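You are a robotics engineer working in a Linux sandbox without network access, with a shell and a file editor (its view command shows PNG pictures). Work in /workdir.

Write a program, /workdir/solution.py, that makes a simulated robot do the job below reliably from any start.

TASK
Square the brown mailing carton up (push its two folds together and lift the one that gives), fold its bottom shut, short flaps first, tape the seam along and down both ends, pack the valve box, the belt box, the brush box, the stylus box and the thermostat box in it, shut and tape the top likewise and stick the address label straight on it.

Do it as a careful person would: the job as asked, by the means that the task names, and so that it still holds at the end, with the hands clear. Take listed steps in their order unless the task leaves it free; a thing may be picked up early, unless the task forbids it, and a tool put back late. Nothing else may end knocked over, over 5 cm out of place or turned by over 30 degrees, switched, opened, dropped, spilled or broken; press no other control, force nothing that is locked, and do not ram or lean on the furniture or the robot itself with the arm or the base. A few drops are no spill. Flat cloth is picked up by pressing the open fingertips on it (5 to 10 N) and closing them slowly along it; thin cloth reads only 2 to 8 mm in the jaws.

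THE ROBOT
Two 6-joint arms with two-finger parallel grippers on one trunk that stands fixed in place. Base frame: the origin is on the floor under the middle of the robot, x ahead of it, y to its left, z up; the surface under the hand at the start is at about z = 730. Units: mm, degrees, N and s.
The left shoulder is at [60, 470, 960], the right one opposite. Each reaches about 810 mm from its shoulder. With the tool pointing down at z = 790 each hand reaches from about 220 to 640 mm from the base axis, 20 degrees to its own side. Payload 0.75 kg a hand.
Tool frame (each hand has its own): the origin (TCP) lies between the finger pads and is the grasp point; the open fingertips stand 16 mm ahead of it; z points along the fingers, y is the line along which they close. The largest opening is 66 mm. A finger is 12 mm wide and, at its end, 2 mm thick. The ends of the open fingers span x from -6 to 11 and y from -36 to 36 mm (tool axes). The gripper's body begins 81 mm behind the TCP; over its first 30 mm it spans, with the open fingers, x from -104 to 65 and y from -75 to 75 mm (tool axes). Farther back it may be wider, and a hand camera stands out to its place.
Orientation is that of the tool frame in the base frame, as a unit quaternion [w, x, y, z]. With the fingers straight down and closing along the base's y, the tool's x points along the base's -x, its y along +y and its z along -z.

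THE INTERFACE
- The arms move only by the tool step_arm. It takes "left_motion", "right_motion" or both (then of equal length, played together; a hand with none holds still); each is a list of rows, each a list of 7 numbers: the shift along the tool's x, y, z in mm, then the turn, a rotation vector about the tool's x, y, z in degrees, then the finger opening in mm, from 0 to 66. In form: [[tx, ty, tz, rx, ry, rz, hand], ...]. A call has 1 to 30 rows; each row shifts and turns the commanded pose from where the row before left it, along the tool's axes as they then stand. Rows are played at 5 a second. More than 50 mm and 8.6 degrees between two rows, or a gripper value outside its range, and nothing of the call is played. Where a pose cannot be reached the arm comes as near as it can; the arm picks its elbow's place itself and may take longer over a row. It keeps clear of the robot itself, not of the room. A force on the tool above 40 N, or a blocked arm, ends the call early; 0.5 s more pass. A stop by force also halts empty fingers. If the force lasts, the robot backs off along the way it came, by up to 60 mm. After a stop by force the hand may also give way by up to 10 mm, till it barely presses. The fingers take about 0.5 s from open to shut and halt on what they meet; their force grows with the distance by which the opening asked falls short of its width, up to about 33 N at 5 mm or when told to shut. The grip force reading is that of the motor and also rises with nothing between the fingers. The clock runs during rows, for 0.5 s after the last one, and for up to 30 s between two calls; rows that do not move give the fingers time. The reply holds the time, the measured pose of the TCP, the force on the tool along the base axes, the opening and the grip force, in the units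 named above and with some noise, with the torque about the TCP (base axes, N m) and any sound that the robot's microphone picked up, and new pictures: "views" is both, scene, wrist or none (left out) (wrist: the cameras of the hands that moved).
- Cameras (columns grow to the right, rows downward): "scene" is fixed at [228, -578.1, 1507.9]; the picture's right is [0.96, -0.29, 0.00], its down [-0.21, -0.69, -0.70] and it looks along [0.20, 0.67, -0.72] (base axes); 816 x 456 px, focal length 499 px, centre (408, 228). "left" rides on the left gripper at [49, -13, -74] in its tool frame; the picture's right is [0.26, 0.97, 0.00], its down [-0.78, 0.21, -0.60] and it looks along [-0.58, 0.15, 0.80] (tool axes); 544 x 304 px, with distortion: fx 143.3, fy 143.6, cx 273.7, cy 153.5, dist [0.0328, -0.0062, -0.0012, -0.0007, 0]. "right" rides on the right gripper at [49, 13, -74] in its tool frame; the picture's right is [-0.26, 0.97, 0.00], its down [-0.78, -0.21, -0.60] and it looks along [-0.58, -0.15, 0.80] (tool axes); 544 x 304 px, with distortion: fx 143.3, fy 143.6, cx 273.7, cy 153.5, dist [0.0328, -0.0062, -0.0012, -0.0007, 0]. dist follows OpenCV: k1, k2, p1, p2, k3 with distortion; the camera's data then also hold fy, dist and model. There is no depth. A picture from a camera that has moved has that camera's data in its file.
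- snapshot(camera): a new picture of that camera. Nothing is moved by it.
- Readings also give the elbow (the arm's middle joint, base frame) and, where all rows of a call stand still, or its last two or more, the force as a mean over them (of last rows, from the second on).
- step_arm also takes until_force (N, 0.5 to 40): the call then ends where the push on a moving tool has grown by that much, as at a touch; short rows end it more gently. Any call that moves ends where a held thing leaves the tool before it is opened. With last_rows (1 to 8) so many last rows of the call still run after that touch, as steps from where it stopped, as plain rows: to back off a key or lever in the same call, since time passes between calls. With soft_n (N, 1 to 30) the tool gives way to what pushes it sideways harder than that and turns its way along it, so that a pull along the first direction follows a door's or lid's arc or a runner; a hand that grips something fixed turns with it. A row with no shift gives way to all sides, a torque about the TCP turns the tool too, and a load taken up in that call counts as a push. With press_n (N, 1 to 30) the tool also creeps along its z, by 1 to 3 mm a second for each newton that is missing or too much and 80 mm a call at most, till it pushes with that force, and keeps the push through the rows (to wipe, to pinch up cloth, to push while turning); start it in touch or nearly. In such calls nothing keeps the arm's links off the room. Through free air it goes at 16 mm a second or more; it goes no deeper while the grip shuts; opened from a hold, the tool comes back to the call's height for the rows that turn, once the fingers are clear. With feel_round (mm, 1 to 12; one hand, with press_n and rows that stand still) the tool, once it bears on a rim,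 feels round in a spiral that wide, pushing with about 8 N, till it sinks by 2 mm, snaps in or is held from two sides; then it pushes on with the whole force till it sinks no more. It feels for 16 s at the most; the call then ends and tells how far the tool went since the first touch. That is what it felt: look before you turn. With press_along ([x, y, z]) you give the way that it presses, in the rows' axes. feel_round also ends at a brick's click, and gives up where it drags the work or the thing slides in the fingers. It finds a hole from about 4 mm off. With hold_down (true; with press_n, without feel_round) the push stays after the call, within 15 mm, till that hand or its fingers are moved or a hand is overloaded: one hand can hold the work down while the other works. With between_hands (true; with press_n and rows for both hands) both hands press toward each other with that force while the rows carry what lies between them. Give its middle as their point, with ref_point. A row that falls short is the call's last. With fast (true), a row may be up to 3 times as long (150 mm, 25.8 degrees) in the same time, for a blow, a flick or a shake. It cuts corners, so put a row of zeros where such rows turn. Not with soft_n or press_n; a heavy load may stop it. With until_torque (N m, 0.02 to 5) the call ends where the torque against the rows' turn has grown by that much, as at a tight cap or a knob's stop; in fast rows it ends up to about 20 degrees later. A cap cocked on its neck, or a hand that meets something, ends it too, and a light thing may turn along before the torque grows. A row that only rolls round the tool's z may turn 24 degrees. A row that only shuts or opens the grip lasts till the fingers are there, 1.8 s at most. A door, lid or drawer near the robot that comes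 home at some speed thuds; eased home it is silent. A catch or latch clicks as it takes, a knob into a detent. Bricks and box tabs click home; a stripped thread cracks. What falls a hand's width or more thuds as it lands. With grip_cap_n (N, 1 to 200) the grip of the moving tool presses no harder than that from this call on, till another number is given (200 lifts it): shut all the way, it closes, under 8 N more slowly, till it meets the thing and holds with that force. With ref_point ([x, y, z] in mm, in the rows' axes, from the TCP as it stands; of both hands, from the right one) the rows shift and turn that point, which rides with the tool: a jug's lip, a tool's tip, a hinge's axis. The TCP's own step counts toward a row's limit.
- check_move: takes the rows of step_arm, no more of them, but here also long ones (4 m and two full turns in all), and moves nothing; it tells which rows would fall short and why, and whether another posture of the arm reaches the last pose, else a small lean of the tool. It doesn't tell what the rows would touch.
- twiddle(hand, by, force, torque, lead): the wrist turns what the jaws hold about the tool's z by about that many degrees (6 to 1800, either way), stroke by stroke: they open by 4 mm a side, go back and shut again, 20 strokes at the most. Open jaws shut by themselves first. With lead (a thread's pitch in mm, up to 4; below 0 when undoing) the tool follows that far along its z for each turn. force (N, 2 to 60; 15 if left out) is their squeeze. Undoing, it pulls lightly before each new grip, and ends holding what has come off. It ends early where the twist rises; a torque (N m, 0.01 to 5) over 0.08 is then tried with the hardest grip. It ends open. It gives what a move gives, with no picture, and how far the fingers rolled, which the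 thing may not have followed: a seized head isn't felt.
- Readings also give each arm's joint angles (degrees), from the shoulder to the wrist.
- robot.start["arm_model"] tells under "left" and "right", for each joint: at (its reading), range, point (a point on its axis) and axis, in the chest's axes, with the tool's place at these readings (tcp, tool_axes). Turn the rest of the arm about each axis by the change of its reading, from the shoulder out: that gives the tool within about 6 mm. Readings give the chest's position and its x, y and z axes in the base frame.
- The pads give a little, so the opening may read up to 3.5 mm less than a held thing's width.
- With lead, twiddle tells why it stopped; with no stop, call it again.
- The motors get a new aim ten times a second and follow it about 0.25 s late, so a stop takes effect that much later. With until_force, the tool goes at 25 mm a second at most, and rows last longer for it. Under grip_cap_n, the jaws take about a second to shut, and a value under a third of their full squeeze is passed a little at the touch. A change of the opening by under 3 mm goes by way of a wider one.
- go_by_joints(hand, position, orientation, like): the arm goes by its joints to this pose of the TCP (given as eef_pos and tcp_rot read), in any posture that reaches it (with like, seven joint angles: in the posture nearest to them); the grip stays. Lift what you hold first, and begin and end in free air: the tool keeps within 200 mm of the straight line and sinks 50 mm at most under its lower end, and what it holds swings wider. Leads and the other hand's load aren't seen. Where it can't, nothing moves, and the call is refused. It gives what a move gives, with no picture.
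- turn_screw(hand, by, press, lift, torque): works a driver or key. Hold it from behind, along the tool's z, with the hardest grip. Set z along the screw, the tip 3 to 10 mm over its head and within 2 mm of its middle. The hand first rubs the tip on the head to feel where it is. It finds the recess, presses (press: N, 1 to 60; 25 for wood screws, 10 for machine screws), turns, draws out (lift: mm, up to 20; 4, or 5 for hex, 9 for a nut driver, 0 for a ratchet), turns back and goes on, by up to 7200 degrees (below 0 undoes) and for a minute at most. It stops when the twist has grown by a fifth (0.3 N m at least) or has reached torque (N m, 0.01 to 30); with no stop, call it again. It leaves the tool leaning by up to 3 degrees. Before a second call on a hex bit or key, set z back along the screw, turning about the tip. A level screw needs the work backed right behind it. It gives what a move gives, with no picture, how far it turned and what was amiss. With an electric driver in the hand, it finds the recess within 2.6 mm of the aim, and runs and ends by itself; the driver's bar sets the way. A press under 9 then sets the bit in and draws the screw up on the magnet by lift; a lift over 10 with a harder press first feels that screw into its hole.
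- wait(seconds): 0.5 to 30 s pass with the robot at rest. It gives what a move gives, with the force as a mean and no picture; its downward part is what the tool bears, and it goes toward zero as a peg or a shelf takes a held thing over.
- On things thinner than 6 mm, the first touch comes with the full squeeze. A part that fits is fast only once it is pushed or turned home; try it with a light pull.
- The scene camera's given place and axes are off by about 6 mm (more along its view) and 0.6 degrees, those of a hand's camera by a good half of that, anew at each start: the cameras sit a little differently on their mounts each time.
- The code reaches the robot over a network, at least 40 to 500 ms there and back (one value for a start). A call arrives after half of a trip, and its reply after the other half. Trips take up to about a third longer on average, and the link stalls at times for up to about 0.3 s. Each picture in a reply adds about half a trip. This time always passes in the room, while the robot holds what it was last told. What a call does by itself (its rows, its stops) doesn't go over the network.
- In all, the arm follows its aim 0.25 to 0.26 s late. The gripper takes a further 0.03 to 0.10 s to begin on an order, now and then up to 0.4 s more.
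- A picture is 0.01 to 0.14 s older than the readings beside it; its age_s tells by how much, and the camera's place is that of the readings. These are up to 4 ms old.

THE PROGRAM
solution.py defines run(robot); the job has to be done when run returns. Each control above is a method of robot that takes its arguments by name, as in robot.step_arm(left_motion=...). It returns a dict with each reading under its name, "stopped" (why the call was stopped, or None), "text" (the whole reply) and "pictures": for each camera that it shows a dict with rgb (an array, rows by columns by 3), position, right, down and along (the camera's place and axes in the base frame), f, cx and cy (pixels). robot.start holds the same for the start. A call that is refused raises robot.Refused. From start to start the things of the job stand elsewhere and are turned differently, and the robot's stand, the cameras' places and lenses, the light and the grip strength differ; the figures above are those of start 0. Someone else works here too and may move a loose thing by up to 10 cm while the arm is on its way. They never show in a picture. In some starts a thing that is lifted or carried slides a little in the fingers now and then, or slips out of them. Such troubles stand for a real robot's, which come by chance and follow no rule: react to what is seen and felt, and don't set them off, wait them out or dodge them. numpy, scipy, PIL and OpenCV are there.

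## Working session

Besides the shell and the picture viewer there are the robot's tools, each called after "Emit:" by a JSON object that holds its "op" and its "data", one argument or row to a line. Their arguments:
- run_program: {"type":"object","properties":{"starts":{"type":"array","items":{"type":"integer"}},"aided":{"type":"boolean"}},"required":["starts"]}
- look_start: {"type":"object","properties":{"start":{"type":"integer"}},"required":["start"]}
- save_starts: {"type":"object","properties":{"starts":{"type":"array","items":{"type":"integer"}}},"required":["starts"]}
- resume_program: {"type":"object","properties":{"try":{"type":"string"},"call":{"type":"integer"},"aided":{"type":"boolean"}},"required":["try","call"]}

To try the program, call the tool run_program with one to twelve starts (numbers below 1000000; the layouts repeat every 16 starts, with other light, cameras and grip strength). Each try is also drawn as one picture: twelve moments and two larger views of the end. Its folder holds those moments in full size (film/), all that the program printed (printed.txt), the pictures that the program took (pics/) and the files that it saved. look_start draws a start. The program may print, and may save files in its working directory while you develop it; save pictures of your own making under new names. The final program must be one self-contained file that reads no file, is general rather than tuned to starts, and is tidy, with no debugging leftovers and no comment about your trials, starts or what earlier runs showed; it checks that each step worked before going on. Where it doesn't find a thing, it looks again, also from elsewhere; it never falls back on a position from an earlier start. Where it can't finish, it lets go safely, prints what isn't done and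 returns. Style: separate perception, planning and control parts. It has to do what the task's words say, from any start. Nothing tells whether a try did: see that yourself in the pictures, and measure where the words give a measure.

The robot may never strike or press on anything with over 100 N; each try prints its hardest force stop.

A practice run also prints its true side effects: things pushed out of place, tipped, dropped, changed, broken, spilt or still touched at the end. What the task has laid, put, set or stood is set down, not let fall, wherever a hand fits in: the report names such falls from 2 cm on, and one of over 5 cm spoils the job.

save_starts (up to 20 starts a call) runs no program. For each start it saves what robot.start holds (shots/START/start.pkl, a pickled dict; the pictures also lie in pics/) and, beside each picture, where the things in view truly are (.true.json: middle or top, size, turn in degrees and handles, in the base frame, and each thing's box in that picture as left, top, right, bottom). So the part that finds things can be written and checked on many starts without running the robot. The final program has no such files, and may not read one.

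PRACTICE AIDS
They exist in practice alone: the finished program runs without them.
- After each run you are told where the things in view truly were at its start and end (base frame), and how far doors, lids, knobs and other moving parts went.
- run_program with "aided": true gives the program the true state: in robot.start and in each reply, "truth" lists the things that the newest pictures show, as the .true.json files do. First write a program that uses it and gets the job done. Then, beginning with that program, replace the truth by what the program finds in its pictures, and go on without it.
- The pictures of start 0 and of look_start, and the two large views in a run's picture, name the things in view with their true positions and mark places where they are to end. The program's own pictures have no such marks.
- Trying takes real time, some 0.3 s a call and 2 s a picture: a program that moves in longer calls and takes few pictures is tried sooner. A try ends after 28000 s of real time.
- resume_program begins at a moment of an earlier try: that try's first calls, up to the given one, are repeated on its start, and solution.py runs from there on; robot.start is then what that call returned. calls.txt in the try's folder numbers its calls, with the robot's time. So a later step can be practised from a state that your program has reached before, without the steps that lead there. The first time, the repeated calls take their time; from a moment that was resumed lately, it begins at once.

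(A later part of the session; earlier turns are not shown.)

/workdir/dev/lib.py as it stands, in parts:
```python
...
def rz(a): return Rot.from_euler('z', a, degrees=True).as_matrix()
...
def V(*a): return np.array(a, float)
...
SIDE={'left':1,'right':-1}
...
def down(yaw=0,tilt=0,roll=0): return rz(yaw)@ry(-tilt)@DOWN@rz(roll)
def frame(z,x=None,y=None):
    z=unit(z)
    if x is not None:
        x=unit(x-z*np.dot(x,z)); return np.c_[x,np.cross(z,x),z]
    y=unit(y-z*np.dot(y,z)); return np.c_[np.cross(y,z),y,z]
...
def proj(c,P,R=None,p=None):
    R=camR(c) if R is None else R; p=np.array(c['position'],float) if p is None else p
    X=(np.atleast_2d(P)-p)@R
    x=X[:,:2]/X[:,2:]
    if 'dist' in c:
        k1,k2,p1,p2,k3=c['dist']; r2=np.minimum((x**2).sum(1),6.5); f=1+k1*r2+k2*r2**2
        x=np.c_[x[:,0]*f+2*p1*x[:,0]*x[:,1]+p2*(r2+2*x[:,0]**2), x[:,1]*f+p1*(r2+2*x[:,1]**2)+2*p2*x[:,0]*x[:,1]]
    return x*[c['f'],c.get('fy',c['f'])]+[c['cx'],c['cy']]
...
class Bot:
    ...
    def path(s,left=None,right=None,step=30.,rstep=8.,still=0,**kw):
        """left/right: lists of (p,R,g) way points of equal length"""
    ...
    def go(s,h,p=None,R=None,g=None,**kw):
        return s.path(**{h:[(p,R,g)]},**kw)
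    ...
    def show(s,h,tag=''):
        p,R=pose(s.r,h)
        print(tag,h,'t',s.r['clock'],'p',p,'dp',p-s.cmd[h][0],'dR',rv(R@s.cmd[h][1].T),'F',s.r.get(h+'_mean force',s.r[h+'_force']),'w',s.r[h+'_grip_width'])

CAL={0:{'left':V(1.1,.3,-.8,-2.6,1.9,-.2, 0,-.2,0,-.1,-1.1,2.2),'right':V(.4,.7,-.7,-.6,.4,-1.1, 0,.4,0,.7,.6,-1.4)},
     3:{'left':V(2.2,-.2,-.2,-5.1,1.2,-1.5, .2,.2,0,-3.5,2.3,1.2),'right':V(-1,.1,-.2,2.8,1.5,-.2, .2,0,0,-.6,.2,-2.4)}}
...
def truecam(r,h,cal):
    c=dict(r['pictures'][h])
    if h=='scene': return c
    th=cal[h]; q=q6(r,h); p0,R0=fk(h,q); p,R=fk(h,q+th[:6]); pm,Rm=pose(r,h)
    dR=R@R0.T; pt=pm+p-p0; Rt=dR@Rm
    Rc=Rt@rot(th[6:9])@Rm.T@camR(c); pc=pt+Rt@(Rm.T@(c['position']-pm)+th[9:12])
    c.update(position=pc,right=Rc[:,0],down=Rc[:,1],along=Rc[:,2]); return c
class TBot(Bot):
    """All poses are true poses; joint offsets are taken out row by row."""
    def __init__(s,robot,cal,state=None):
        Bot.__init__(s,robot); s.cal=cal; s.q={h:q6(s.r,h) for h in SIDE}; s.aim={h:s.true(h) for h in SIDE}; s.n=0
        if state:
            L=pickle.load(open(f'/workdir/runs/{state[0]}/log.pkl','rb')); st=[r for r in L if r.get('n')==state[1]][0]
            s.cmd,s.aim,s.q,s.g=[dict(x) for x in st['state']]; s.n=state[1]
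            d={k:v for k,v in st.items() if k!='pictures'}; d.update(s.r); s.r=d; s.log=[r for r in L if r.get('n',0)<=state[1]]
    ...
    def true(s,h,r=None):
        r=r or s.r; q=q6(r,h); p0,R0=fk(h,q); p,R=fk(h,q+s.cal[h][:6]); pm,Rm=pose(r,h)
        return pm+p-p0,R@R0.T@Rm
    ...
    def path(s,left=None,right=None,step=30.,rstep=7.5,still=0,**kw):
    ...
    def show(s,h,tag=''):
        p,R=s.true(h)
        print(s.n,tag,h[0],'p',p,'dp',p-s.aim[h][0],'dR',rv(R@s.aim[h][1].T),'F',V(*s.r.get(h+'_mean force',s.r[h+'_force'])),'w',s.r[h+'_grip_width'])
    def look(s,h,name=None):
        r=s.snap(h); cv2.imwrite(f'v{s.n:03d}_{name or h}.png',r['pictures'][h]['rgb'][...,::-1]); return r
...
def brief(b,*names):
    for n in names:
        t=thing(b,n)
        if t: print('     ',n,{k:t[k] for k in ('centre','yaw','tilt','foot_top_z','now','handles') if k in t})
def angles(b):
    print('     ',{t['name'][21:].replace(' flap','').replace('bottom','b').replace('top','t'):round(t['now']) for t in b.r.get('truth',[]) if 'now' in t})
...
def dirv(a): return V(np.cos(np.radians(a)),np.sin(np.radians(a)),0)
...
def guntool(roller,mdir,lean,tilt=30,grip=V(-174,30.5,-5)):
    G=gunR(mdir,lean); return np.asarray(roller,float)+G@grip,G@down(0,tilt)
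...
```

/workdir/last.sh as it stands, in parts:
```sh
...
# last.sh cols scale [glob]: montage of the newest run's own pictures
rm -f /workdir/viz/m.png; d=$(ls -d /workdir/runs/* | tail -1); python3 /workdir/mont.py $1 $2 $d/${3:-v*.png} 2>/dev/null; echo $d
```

Emit:
{"op": "run_program", "data": {
  "starts": [0],
  "aided": true
}}

```text
start 0: the program ran to its end; ended at 30 s after 17 calls; force stops 0; side effects: none; picture: runs/011_start0/film.png
truly, at the start (base frame, mm): brown mailing carton middle [394.0, 5.0, 732.0], turned -94.0 degrees; valve box middle [498.0, 416.0, 758.0], turned -32.0 degrees; brown mailing carton inside top [350.0, 8.0, 813.0], turned -94.0 degrees; belt box middle [445.0, 312.0, 751.0], turned -32.0 degrees; brush box middle [391.0, 477.0, 753.0], turned -32.0 degrees; stylus box middle [358.0, 361.0, 750.0], turned -32.0 degrees; thermostat box middle [294.0, 418.0, 755.0], turned -32.0 degrees; address label middle [545.0, -254.0, 805.0], turned -104.0 degrees; brown mailing carton left bottom flap middle [309.0, 41.0, 738.0], turned to 0.0 degrees (shut 90.0, open 0.0); brown mailing carton front bottom flap middle [303.0, 11.0, 732.0], turned to 0.0 degrees (shut 90.0, open 0.0); brown mailing carton left wall middle [396.0, 35.0, 738.0], turned to 2.0 degrees (shut 90.0, open 0.0); brown mailing carton back bottom flap middle [292.0, -149.0, 741.0], turned to 0.0 degrees (shut 90.0, open 0.0); brown mailing carton back wall middle [383.0, -155.0, 741.0], turned to 178.0 degrees (shut 90.0, open 0.0); brown mailing carton right bottom flap middle [294.0, -179.0, 735.0], turned to -0.0 degrees (shut 90.0, open 0.0); brown mailing carton left top flap middle [483.0, 29.0, 738.0], turned to 0.0 degrees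 (shut 90.0, open 0.0); order board middle [397.0, 401.0, 734.0], turned -122.0 degrees
truly, at the end (base frame, mm): brown mailing carton middle [394.0, 5.0, 732.0], turned -94.0 degrees; valve box middle [498.0, 416.0, 758.0], turned -32.0 degrees; brown mailing carton inside top [350.0, 8.0, 813.0], turned -94.0 degrees; belt box middle [445.0, 312.0, 751.0], turned -32.0 degrees; brush box middle [391.0, 477.0, 753.0], turned -32.0 degrees; stylus box middle [358.0, 361.0, 750.0], turned -32.0 degrees; thermostat box middle [294.0, 418.0, 755.0], turned -32.0 degrees; address label middle [545.0, -254.0, 805.0], turned -104.0 degrees; red tape gun middle [439.0, -430.0, 759.0], turned -14.0 degrees; label feeder middle [570.0, -261.0, 767.0], turned -104.0 degrees; order board middle [397.0, 401.0, 734.0], turned -122.0 degrees; brown mailing carton right top flap middle [469.0, -191.0, 735.0], turned to -0.0 degrees (shut 90.0, open 0.0); brown mailing carton back top flap middle [475.0, -161.0, 741.0], turned to 0.0 degrees (shut 90.0, open 0.0); red t-shirt middle [696.0, 273.0, 760.0]; brown mailing carton back wall middle [383.0, -155.0, 741.0], turned to 178.0 degrees (shut 90.0, open 0.0); brown mailing carton left wall middle [396.0, 35.0, 738.0], turned to 2.0 degrees (shut 90.0, open 0.0)
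truly, parts that move: brown mailing carton left bottom flap turns from 90 (shut) to 0 (open) degrees: 0 at the start, 0 to 0 on the way, 0 at the end; brown mailing carton front bottom flap turns from 90 (shut) to 0 (open) degrees: 0 at the start, 0 to 0 on the way, 0 at the end; brown mailing carton left wall turns from 90 (shut) to 0 (open) degrees: 2 at the start, 2 to 2 on the way, 2 at the end; brown mailing carton back bottom flap turns from 90 (shut) to 0 (open) degrees: 0 at the start, 0 to 0 on the way, 0 at the end; brown mailing carton back wall turns from 90 (shut) to 0 (open) degrees: 178 at the start, 178 to 178 on the way, 178 at the end; brown mailing carton right bottom flap turns from 90 (shut) to 0 (open) degrees: -0 at the start, -0 to -0 on the way, -0 at the end; brown mailing carton left top flap turns from 90 (shut) to 0 (open) degrees: 0 at the start, 0 to 0 on the way, 0 at the end; brown mailing carton right wall turns from 90 (shut) to 0 (open) degrees: 2 at the start, 2 to 2 on the way, 2 at the end
[ 593.9 -512.9  808.6] [array([-5.2, 55. , 50. ,  1.5, 84.9,  8.6])]
5  r p [ 591.1 -511.5  802.8] dp [-2.8  1.5 -5.9] dR [-0.1  0.8 -0.1] F [-1.2  0.5  1.9] w 65.9
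[ 516.6 -461.7  812. ] [array([   1. ,   32. ,   92.6,    0. ,   55.4, -165. ])]
9  r p [ 537.7 -441.3  808.5] dp [-1.8 -1.  -3.5] dR [ 0.1  0.6 -0.5] F [1.6 0.4 2.4] w 65.9
[ 540.9 -484.4  820. ] [array([ 14.5,  52.2,  67.3, -42.3,  90.1, 130.1]), array([ 14.5,  52.2,  67.3, 137.7, -90.1, -49.9])]
13  r p [ 538.  -486.2  814.8] dp [-2.8 -1.8 -5.2] dR [0.1 0.9 0.3] F [ 0.8 -0.2  2. ] w 65.9
[ 558.2 -478.1  857.7] [array([ 17.8,  33.8,  98.9, -69.2,  58.9, 123. ]), array([ 17.8,  33.8,  98.9, 110.8, -58.9, -57. ])]
17  r p [ 556.5 -479.6  852.9] dp [-1.7 -1.5 -4.8] dR [ 0.3  0.6 -0.2] F [1.6 0.6 2.6] w 65.9
```

```bash
cd /workdir; python3 - <<'EOF'
import sys,glob; sys.path.insert(0,'/workdir/dev')
from lib import *
d=sorted(glob.glob('runs/*'))[-1]
L=pickle.load(open(d+'/log.pkl','rb'))
ims=[]
G=rz(-14); gc=V(439,-430,0)
for r in [r for r in L[1:] if r.get('pictures')]:
    c=truecam(r,'right',CAL[0]); print(r['n'],G.T@(c['position']-gc))
    T=gc+G@V(130,-30,765); Rv=frame(T-c['position'],y=-Z+G[:,1]*-.2); D=np.linalg.norm(T-c['position'])
    A,B=np.meshgrid(np.arange(-50,50,.25),np.arange(-50,50,.25))
    P=T+np.c_[A.ravel(),B.ravel(),0*A.ravel()]@Rv.T
    uv=proj(c,P).reshape(*A.shape,2).astype(np.float32)
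    im=cv2.remap(c['rgb'],uv[...,0],uv[...,1],cv2.INTER_CUBIC)[...,::-1]
    ims.append((255*(im/255.)**.7).astype(np.uint8))
cv2.imwrite('viz/m.png',np.hstack(ims))
EOF
```

```text
5 [133.9 -28.9 885.7]
9 [131.3 -27.2 883.4]
13 [124.1  58.3 824.8]
17 [ 74.3  54.1 856.2]
```

View /workdir/viz/m.png

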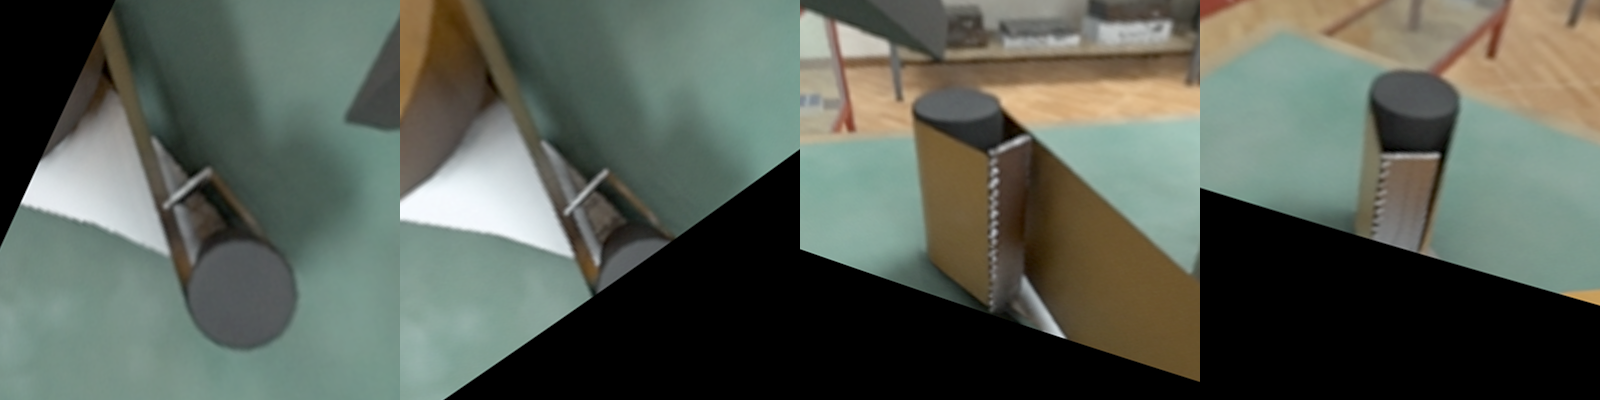

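```bash
cd /workdir; head -3 runs/010_start0/calls.txt; tail -2 runs/010_start0/calls.txt; cat > solution.py <<'EOF'
import sys; sys.path.insert(0,'/workdir/dev')
from lib import *
@runner
def run(robot,box):
    b=TBot(robot,CAL[0],('010_start0',22)); box.append(b)
    h='right'; md=110; m=dirv(md); w=np.cross(Z,m)
    def roller():
        p,R=b.true(h); G=R@down(0,30).T; return p-G@V(-174,30.5,-5)
    def to(RO,lean,**kw):
        p,R=guntool(RO,md,lean); b.go(h,p+[3,0,12],R,**kw)
    R0=V(440,-190,754)
    for lean,press in ((32,15),(55,15),(-30,15),(-42,25),(25,45)):
        to(R0+[0,0,50],lean,step=20)
        to(R0+[0,0,-press],lean,step=5,still=4); b.show(h,f'lean {lean} {roller()}')
        to(R0+[0,0,-press]+m*70,lean,step=5,still=2); b.show(h,str(roller()))
        to(R0+[0,0,60]+m*80,lean,step=8); b.look('scene')
EOF
cat > crop.py <<'EOF'
import sys,glob,cv2,numpy as np,os
# crop.py x0 y0 x1 y1 scale cols [glob] [run]
x0,y0,x1,y1=map(int,sys.argv[1:5]); s=float(sys.argv[5]); cols=int(sys.argv[6]); pat=sys.argv[7] if len(sys.argv)>7 else 'v*scene.png'
d='/workdir/runs/'+sys.argv[8] if len(sys.argv)>8 else sorted(glob.glob('/workdir/runs/*'))[-1]
if os.path.exists('/workdir/viz/m.png'): os.remove('/workdir/viz/m.png')
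F=sorted(glob.glob(d+'/'+pat)); ims=[]
for f in F:
    i=cv2.resize(cv2.imread(f)[y0:y1,x0:x1],None,fx=s,fy=s,interpolation=cv2.INTER_CUBIC); cv2.putText(i,os.path.basename(f)[:-4],(2,12),0,.4,(0,255,255),1); ims.append(i)
while len(ims)%cols: ims.append(ims[0]*0)
cv2.imwrite('/workdir/viz/m.png',np.vstack([np.hstack(ims[i:i+cols]) for i in range(0,len(ims),cols)])); print(d)
EOF
```

```text
1 3.4 s step_arm
2 5.2 s step_arm
3 6.2 s step_arm
36 55.6 s snapshot
37 55.9 s snapshot
```

Emit:
{"op": "resume_program", "data": {
  "try": "010_start0",
  "call": 22,
  "aided": true
}}

```text
start 0: the program ran to its end; ended at 94 s after 25 calls; force stops 1, the hardest at 40 N; side effects: order left is still touched; order gun is still touched; picture: runs/012_start0/film.png
truly, at the start (base frame, mm): brown mailing carton middle [394.0, 5.0, 732.0], turned -94.0 degrees; valve box middle [498.0, 416.0, 758.0], turned -32.0 degrees; brown mailing carton inside top [350.0, 8.0, 813.0], turned -94.0 degrees; belt box middle [445.0, 312.0, 751.0], turned -32.0 degrees; brush box middle [391.0, 477.0, 753.0], turned -32.0 degrees; stylus box middle [358.0, 361.0, 750.0], turned -32.0 degrees; thermostat box middle [294.0, 418.0, 755.0], turned -32.0 degrees; address label middle [545.0, -254.0, 805.0], turned -104.0 degrees; brown mailing carton left bottom flap middle [309.0, 41.0, 738.0], turned to 0.0 degrees (shut 90.0, open 0.0); brown mailing carton front bottom flap middle [303.0, 11.0, 732.0], turned to 0.0 degrees (shut 90.0, open 0.0); brown mailing carton left wall middle [396.0, 35.0, 738.0], turned to 2.0 degrees (shut 90.0, open 0.0); brown mailing carton back bottom flap middle [292.0, -149.0, 741.0], turned to 0.0 degrees (shut 90.0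, open 0.0); brown mailing carton back wall middle [383.0, -155.0, 741.0], turned to 178.0 degrees (shut 90.0, open 0.0); brown mailing carton right bottom flap middle [294.0, -179.0, 735.0], turned to -0.0 degrees (shut 90.0, open 0.0); brown mailing carton left top flap middle [483.0, 29.0, 738.0], turned to 0.0 degrees (shut 90.0, open 0.0); order board middle [397.0, 401.0, 734.0], turned -122.0 degrees
truly, at the end (base frame, mm): brown mailing carton middle [412.0, -5.0, 732.0], turned -97.0 degrees; valve box middle [498.0, 416.0, 758.0], turned -32.0 degrees; brown mailing carton inside top [368.0, 0.0, 813.0], turned -97.0 degrees; belt box middle [445.0, 312.0, 751.0], turned -32.0 degrees; brush box middle [391.0, 477.0, 753.0], turned -32.0 degrees; stylus box middle [358.0, 361.0, 750.0], turned -32.0 degrees; thermostat box middle [294.0, 418.0, 755.0], turned -32.0 degrees; address label middle [545.0, -254.0, 805.0], turned -104.0 degrees; brown mailing carton left bottom flap middle [329.0, 35.0, 738.0], turned to -0.0 degrees (shut 90.0, open 0.0); brown mailing carton front bottom flap middle [321.0, 5.0, 732.0], turned to 0.2 degrees (shut 90.0, open 0.0); red tape gun middle [399.0, -99.0, 970.0], turned -104.0 degrees; brown mailing carton left wall middle [416.0, 25.0, 738.0], turned to 2.0 degrees (shut 90.0, open 0.0); brown mailing carton left top flap middle [503.0, 14.0, 738.0], turned to 0.0 degrees (shut 90.0, open 0.0); brown mailing carton front top flap middle [503.0, -16.0, 732.0], turned to 0.1 degrees (shut 90.0, open 0.0); brown mailing carton back bottom flap middle [303.0, -154.0, 741.0], turned to 0.0 degrees (shut 90.0, open 0.0); brown mailing carton back wall middle [394.0, -164.0, 741.0], turned to 178.0 degrees (shut 90.0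, open 0.0)
truly, parts that move: brown mailing carton left bottom flap turns from 90 (shut) to 0 (open) degrees: 0 at the start, 0 to 0.4 on the way, -0 at the end; brown mailing carton front bottom flap turns from 90 (shut) to 0 (open) degrees: 0 at the start, -0.1 to 0.2 on the way, 0.2 at the end; brown mailing carton left wall turns from 90 (shut) to 0 (open) degrees: 2 at the start, 2 to 2 on the way, 2 at the end; brown mailing carton back bottom flap turns from 90 (shut) to 0 (open) degrees: 0 at the start, 0 to 0 on the way, 0 at the end; brown mailing carton back wall turns from 90 (shut) to 0 (open) degrees: 178 at the start, 178 to 178 on the way, 178 at the end; brown mailing carton right bottom flap turns from 90 (shut) to 0 (open) degrees: -0 at the start, -0 to -0 on the way, 0 at the end; brown mailing carton left top flap turns from 90 (shut) to 0 (open) degrees: 0 at the start, 0 to 0 on the way, 0 at the end; brown mailing carton front top flap turns from 90 (shut) to 0 (open) degrees: 0 at the start, 0 to 0.1 on the way, 0.1 at the end
24 lean 32 [ 445.5 -189.6  755.2] r p [ 424.8 -123.5  917.8] dp [-0.2  2.4  3. ] dR [-0.8 -0.6  1. ] F [-0.8  0.6  8.8] w 21.7
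25 [ 426.  -134.2  753. ] r p [405.8 -66.2 914.9] dp [ 4.8 -6.1  0.2] dR [-1.4 -0.7  0.1] F [-1.4 -6.9  7.2] w 22.0
29 lean 55 [ 444.2 -195.5  754.7] r p [404.9 -72.  874.9] dp [-0.1 -1.2 -0.9] dR [-2.2 -0.   0.5] F [-0.7 -2.5  7.2] w 22.0
30 [ 436.5 -163.2  750.6] r p [408.8 -36.6 870.7] dp [ 27.8 -31.6  -5. ] dR [-2.2 -0.  -4.9] F [ -4.5 -30.8  13. ] w 22.4
  stopped: stopped in row 3 (left hand): the arm was blocked (hand on the other arm); the commanded pose is now the measured one
   big joint jump right [  30.     5.   131.4 -167.3   16.2    6.1] [  24.9    4.6  131.7  -14.4  -17.8 -147.5]
34 lean -30 [ 438.7 -182.5  748.5] r p [ 470.4 -249.2  909. ] dp [-16.1  45.7  22.6] dR [-14.9  -3.9  -1. ] F [1.8 1.8 0.3] w 21.7
35 [ 426.8 -120.7  738.3] r p [ 453.5 -192.8  897.4] dp [-9.1 36.3 11. ] dR [-13.4  -4.7  -3. ] F [-2.5 -4.9  6.3] w 22.5
39 lean -42 [ 430.3 -145.   780.3] r p [ 464.6 -230.8  930.9] dp [-30.7  88.2  81. ] dR [-19.7  -5.9  -2.4] F [0.4 2.  1.6] w 21.9
40 [406.8 -90.2 748.9] r p [ 442.5 -175.5  899.5] dp [-28.8  77.7  49.6] dR [-20.   -5.   -2.8] F [-4.6 -5.  -1.6] w 21.9
   big joint jump right [  34.1    3.4  130.7   11.7  -16.6 -165.5] [  38.9    3.8  127.9 -138.4   15.8  -20.6]
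44 lean 25 [ 431.6 -130.9  779. ] r p [404.1 -42.1 929.3] dp [-27.9 103.   37.7] dR [-15.2  -7.   -2.9] F [-3.8  0.8 17.6] w 21.9
  stopped: stopped in row 7 (right hand): the force on the tool passed its limit at 40 N (the readings are from after the stop) (hand on the other arm); the commanded pose is now the measured one
45 [ 436.3 -126.4  777.7] r p [412.2 -38.3 929. ] dp [0. 0. 0.] dR [0. 0. 0.] F [0.3 2.7 1.2] w 21.9
```

```bash
cd /workdir; python3 crop.py 350 220 510 420 1.8 5
```

```text
/workdir/runs/012_start0
```

View /workdir/viz/m.png

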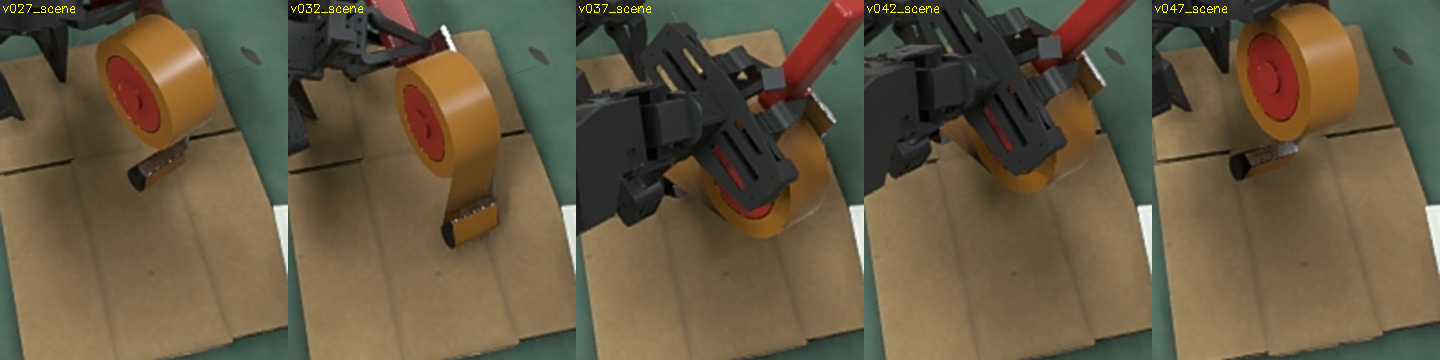

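```bash
cd /workdir; cat >> dev/lib.py <<'EOF'
def cs(a): return np.cos(np.radians(a)),np.sin(np.radians(a))
def toolat(tip,zdir,tau,off=V(0,0,16),roll=0):
    """pose whose point `off` is at tip, pointing along zdir (horizontal) and tau below the horizontal"""
    c,s=cs(tau); R=frame(zdir*c-Z*s,x=-zdir*s-Z*c)@rz(roll); return np.asarray(tip,float)-R@off,R
EOF
cat > solution.py <<'EOF'
import sys; sys.path.insert(0,'/workdir/dev')
from lib import *
@runner
def run(robot,box):
    b=TBot(robot,CAL[0]); box.append(b)
    O=V(394,5,730); U=dirv(-94)
    def L(u,z,tau): return toolat(O+U*u+Z*z,U,tau,V(-6,0,16))+(60,)
    def Rr(u,z,tau): return toolat(O+U*u+Z*z,-U,tau,V(-6,0,16))+(60,)
    def tips():
        o=[]
        for h in SIDE:
            p,R=b.true(h); t=p+R@V(-6,0,16)-O; o.append(V(t@U,t@np.cross(Z,U),t[2])); o.append(V(*b.r[h+'_force']))
        print(b.n,*o)
    b.path([L(-125,150,70)],[Rr(285,150,70)])
    b.path([L(-125,35,70)],[Rr(285,35,70)],still=1); tips()
    b.path([L(-125,6,70)],[Rr(285,6,70)],step=5,still=1); tips()
    b.path([L(-105,6,70)],[Rr(262,6,70)],step=5,still=1); tips(); b.look('scene'); angles(b)
    for phi in (8,20,40,60,80,95,110):
        c,s=cs(phi); tau=np.interp(phi,[0,20,70],[70,65,35]); sq=np.interp(phi,[0,30],[8,3])
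        b.path([L(-105,6,tau)],[Rr(110+(156-sq)*c+4*s,4+(156-sq)*s-4*c,tau)],step=8,rstep=4,still=1); tips(); angles(b)
        if phi in (20,60,95,110): b.look('scene')
    b.go('right',b.aim['right'][0]+U*130,step=10); tips(); b.look('scene'); angles(b); brief(b,'carton')
    robot.wait(seconds=5); b.go('right',still=1); angles(b)
EOF
```

```text
(no output)
```

Emit:
{"op": "run_program", "data": {
  "starts": [0],
  "aided": true
}}

```text
start 0: the program ran to its end; ended at 35 s after 20 calls; force stops 0; side effects: none; picture: runs/013_start0/film.png
truly, at the start (base frame, mm): brown mailing carton middle [394.0, 5.0, 732.0], turned -94.0 degrees; valve box middle [498.0, 416.0, 758.0], turned -32.0 degrees; brown mailing carton inside top [350.0, 8.0, 813.0], turned -94.0 degrees; belt box middle [445.0, 312.0, 751.0], turned -32.0 degrees; brush box middle [391.0, 477.0, 753.0], turned -32.0 degrees; stylus box middle [358.0, 361.0, 750.0], turned -32.0 degrees; thermostat box middle [294.0, 418.0, 755.0], turned -32.0 degrees; address label middle [545.0, -254.0, 805.0], turned -104.0 degrees; brown mailing carton left bottom flap middle [309.0, 41.0, 738.0], turned to 0.0 degrees (shut 90.0, open 0.0); brown mailing carton front bottom flap middle [303.0, 11.0, 732.0], turned to 0.0 degrees (shut 90.0, open 0.0); brown mailing carton left wall middle [396.0, 35.0, 738.0], turned to 2.0 degrees (shut 90.0, open 0.0); brown mailing carton back bottom flap middle [292.0, -149.0, 741.0], turned to 0.0 degrees (shut 90.0, open 0.0); brown mailing carton back wall middle [383.0, -155.0, 741.0], turned to 178.0 degrees (shut 90.0, open 0.0); brown mailing carton right bottom flap middle [294.0, -179.0, 735.0], turned to -0.0 degrees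 (shut 90.0, open 0.0); brown mailing carton left top flap middle [483.0, 29.0, 738.0], turned to 0.0 degrees (shut 90.0, open 0.0); order board middle [397.0, 401.0, 734.0], turned -122.0 degrees
truly, at the end (base frame, mm): brown mailing carton middle [398.0, 4.0, 732.0], turned -94.0 degrees; valve box middle [498.0, 416.0, 758.0], turned -32.0 degrees; brown mailing carton inside top [354.0, 7.0, 813.0], turned -94.0 degrees; belt box middle [445.0, 312.0, 751.0], turned -32.0 degrees; brush box middle [391.0, 477.0, 753.0], turned -32.0 degrees; stylus box middle [358.0, 361.0, 750.0], turned -32.0 degrees; thermostat box middle [294.0, 418.0, 755.0], turned -32.0 degrees; address label middle [545.0, -254.0, 805.0], turned -104.0 degrees; brown mailing carton left wall middle [401.0, 34.0, 738.0], turned to 2.0 degrees (shut 90.0, open 0.0); brown mailing carton left top flap middle [488.0, 28.0, 738.0], turned to 0.0 degrees (shut 90.0, open 0.0); brown mailing carton left bottom flap middle [313.0, 40.0, 738.0], turned to 0.0 degrees (shut 90.0, open 0.0); brown mailing carton back wall middle [387.0, -156.0, 741.0], turned to 178.0 degrees (shut 90.0, open 0.0); brown mailing carton front top flap middle [489.0, -3.0, 732.0], turned to 0.0 degrees (shut 90.0, open 0.0); brown mailing carton front bottom flap middle [307.0, 10.0, 732.0], turned to 0.0 degrees (shut 90.0, open 0.0); brown mailing carton back bottom flap middle [296.0, -149.0, 741.0], turned to 0.0 degrees (shut 90.0, open 0.0); brown mailing carton back top flap middle [478.0, -162.0, 741.0], turned to 0.0 degrees (shut 90.0, open 0.0)
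truly, parts that move: brown mailing carton left bottom flap turns from 90 (shut) to 0 (open) degrees: 0 at the start, 0 to 0 on the way, 0 at the end; brown mailing carton front bottom flap turns from 90 (shut) to 0 (open) degrees: 0 at the start, 0 to 0 on the way, 0 at the end; brown mailing carton left wall turns from 90 (shut) to 0 (open) degrees: 2 at the start, 2 to 2 on the way, 2 at the end; brown mailing carton back bottom flap turns from 90 (shut) to 0 (open) degrees: 0 at the start, 0 to 0 on the way, 0 at the end; brown mailing carton back wall turns from 90 (shut) to 0 (open) degrees: 178 at the start, 178 to 178 on the way, 178 at the end; brown mailing carton right bottom flap turns from 90 (shut) to 0 (open) degrees: -0 at the start, -0 to -0 on the way, -0 at the end; brown mailing carton left top flap turns from 90 (shut) to 0 (open) degrees: 0 at the start, 0 to 0 on the way, 0 at the end; brown mailing carton right wall turns from 90 (shut) to 0 (open) degrees: 2 at the start, 2 to 2 on the way, 2 at the end
2 [-127.2    6.1   38.3] [ 0.9 -1.   2.8] [279.5   3.8  39.9] [1.6 1.  2.1]
3 [-128.7    4.2    8.9] [-1.1  1.8  2.4] [279.5   2.1  10.8] [ 0.3 -0.1  2.6]
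4 [-110.1    2.1    6.8] [-5.8  6.7  3.1] [262.2  -0.9   8. ] [-5.8 -4.8  2.6]
      {'left wall': 2, 'back wall': 178, 'left t': 0, 'left b': 0, 'front t': 0, 'back b': 0, 'back t': 0, 'front b': 0}
6 [-108.1    5.6    8.4] [ 1.7 -0.7  1.4] [257.   -2.6  16.1] [ 1.4  0.9 -4.3]
      {'left wall': 2, 'back wall': 178, 'left t': 0, 'left b': 0, 'back b': 0, 'front t': 0, 'front b': 0, 'back t': 0}
7 [-105.7    4.7    8.7] [ 4.1 -1.3  3.9] [248.9  -1.2  48.9] [ 4.7  2.8 -4.5]
      {'left wall': 2, 'back wall': 178, 'left t': 0, 'left b': 0, 'back b': 0, 'front t': 0, 'front b': 0, 'back t': 0}
9 [-103.3    4.7   11.7] [ 0.9 -0.5  3.7] [226.   -0.4  97.1] [ 5.6  3.1 -3. ]
      {'left wall': 2, 'left t': 0, 'left b': 0, 'back wall': 178, 'right b': 0, 'front t': 0, 'front b': 0, 'back b': 0}
10 [-103.4    5.6   13. ] [0.1 0.8 5.9] [192.4  -3.  129.2] [-0.4 -1.3 -2.5]
      {'left wall': 2, 'left t': 0, 'left b': 0, 'back wall': 178, 'front t': 0, 'front b': 0, 'right b': 0, 'back b': 0}
12 [-104.7    3.8   11.4] [-0.7  1.7  5. ] [142.4  -3.3 155.7] [-4.4 -3.5  1.9]
      {'left wall': 2, 'left t': 0, 'left b': 0, 'back wall': 178, 'front t': 0, 'front b': 0, 'back b': 0, 'right b': 0}
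13 [-104.8    3.8   11.4] [-0.8  2.   6.9] [103.7  -3.8 157.6] [-4.6 -3.3  1.7]
      {'left wall': 2, 'left t': 0, 'left b': 0, 'front t': 0, 'front b': 0, 'back wall': 178, 'back b': 0, 'back t': 0}
15 [-104.8    3.9   11.4] [-1.3  2.8  6. ] [ 64.3  -2.  151.3] [-5.4 -4.8  1.2]
      {'left wall': 2, 'left t': 0, 'left b': 0, 'front t': 0, 'front b': 0, 'back wall': 178, 'back b': 0, 'right wall': 2}
17 [-104.8    3.9   11.4] [-1.2  1.9  5.6] [186.8  -0.  146.8] [ 5.1  2.  -3.2]
      {'left wall': 2, 'left t': 0, 'left b': 0, 'back wall': 178, 'front t': 0, 'front b': 0, 'back b': 0, 'back t': 0}
      carton {'centre': [398.0, 4.0, 732.0], 'yaw': -94.0, 'tilt': 0, 'foot_top_z': [730.0, 733.0]}
      {'left wall': 2, 'left t': 0, 'left b': 0, 'back wall': 178, 'front t': 0, 'front b': 0, 'back b': 0, 'back t': 0}
```

```bash
cd /workdir; python3 crop.py 260 110 600 456 1.2 3
```

```text
/workdir/runs/013_start0
```

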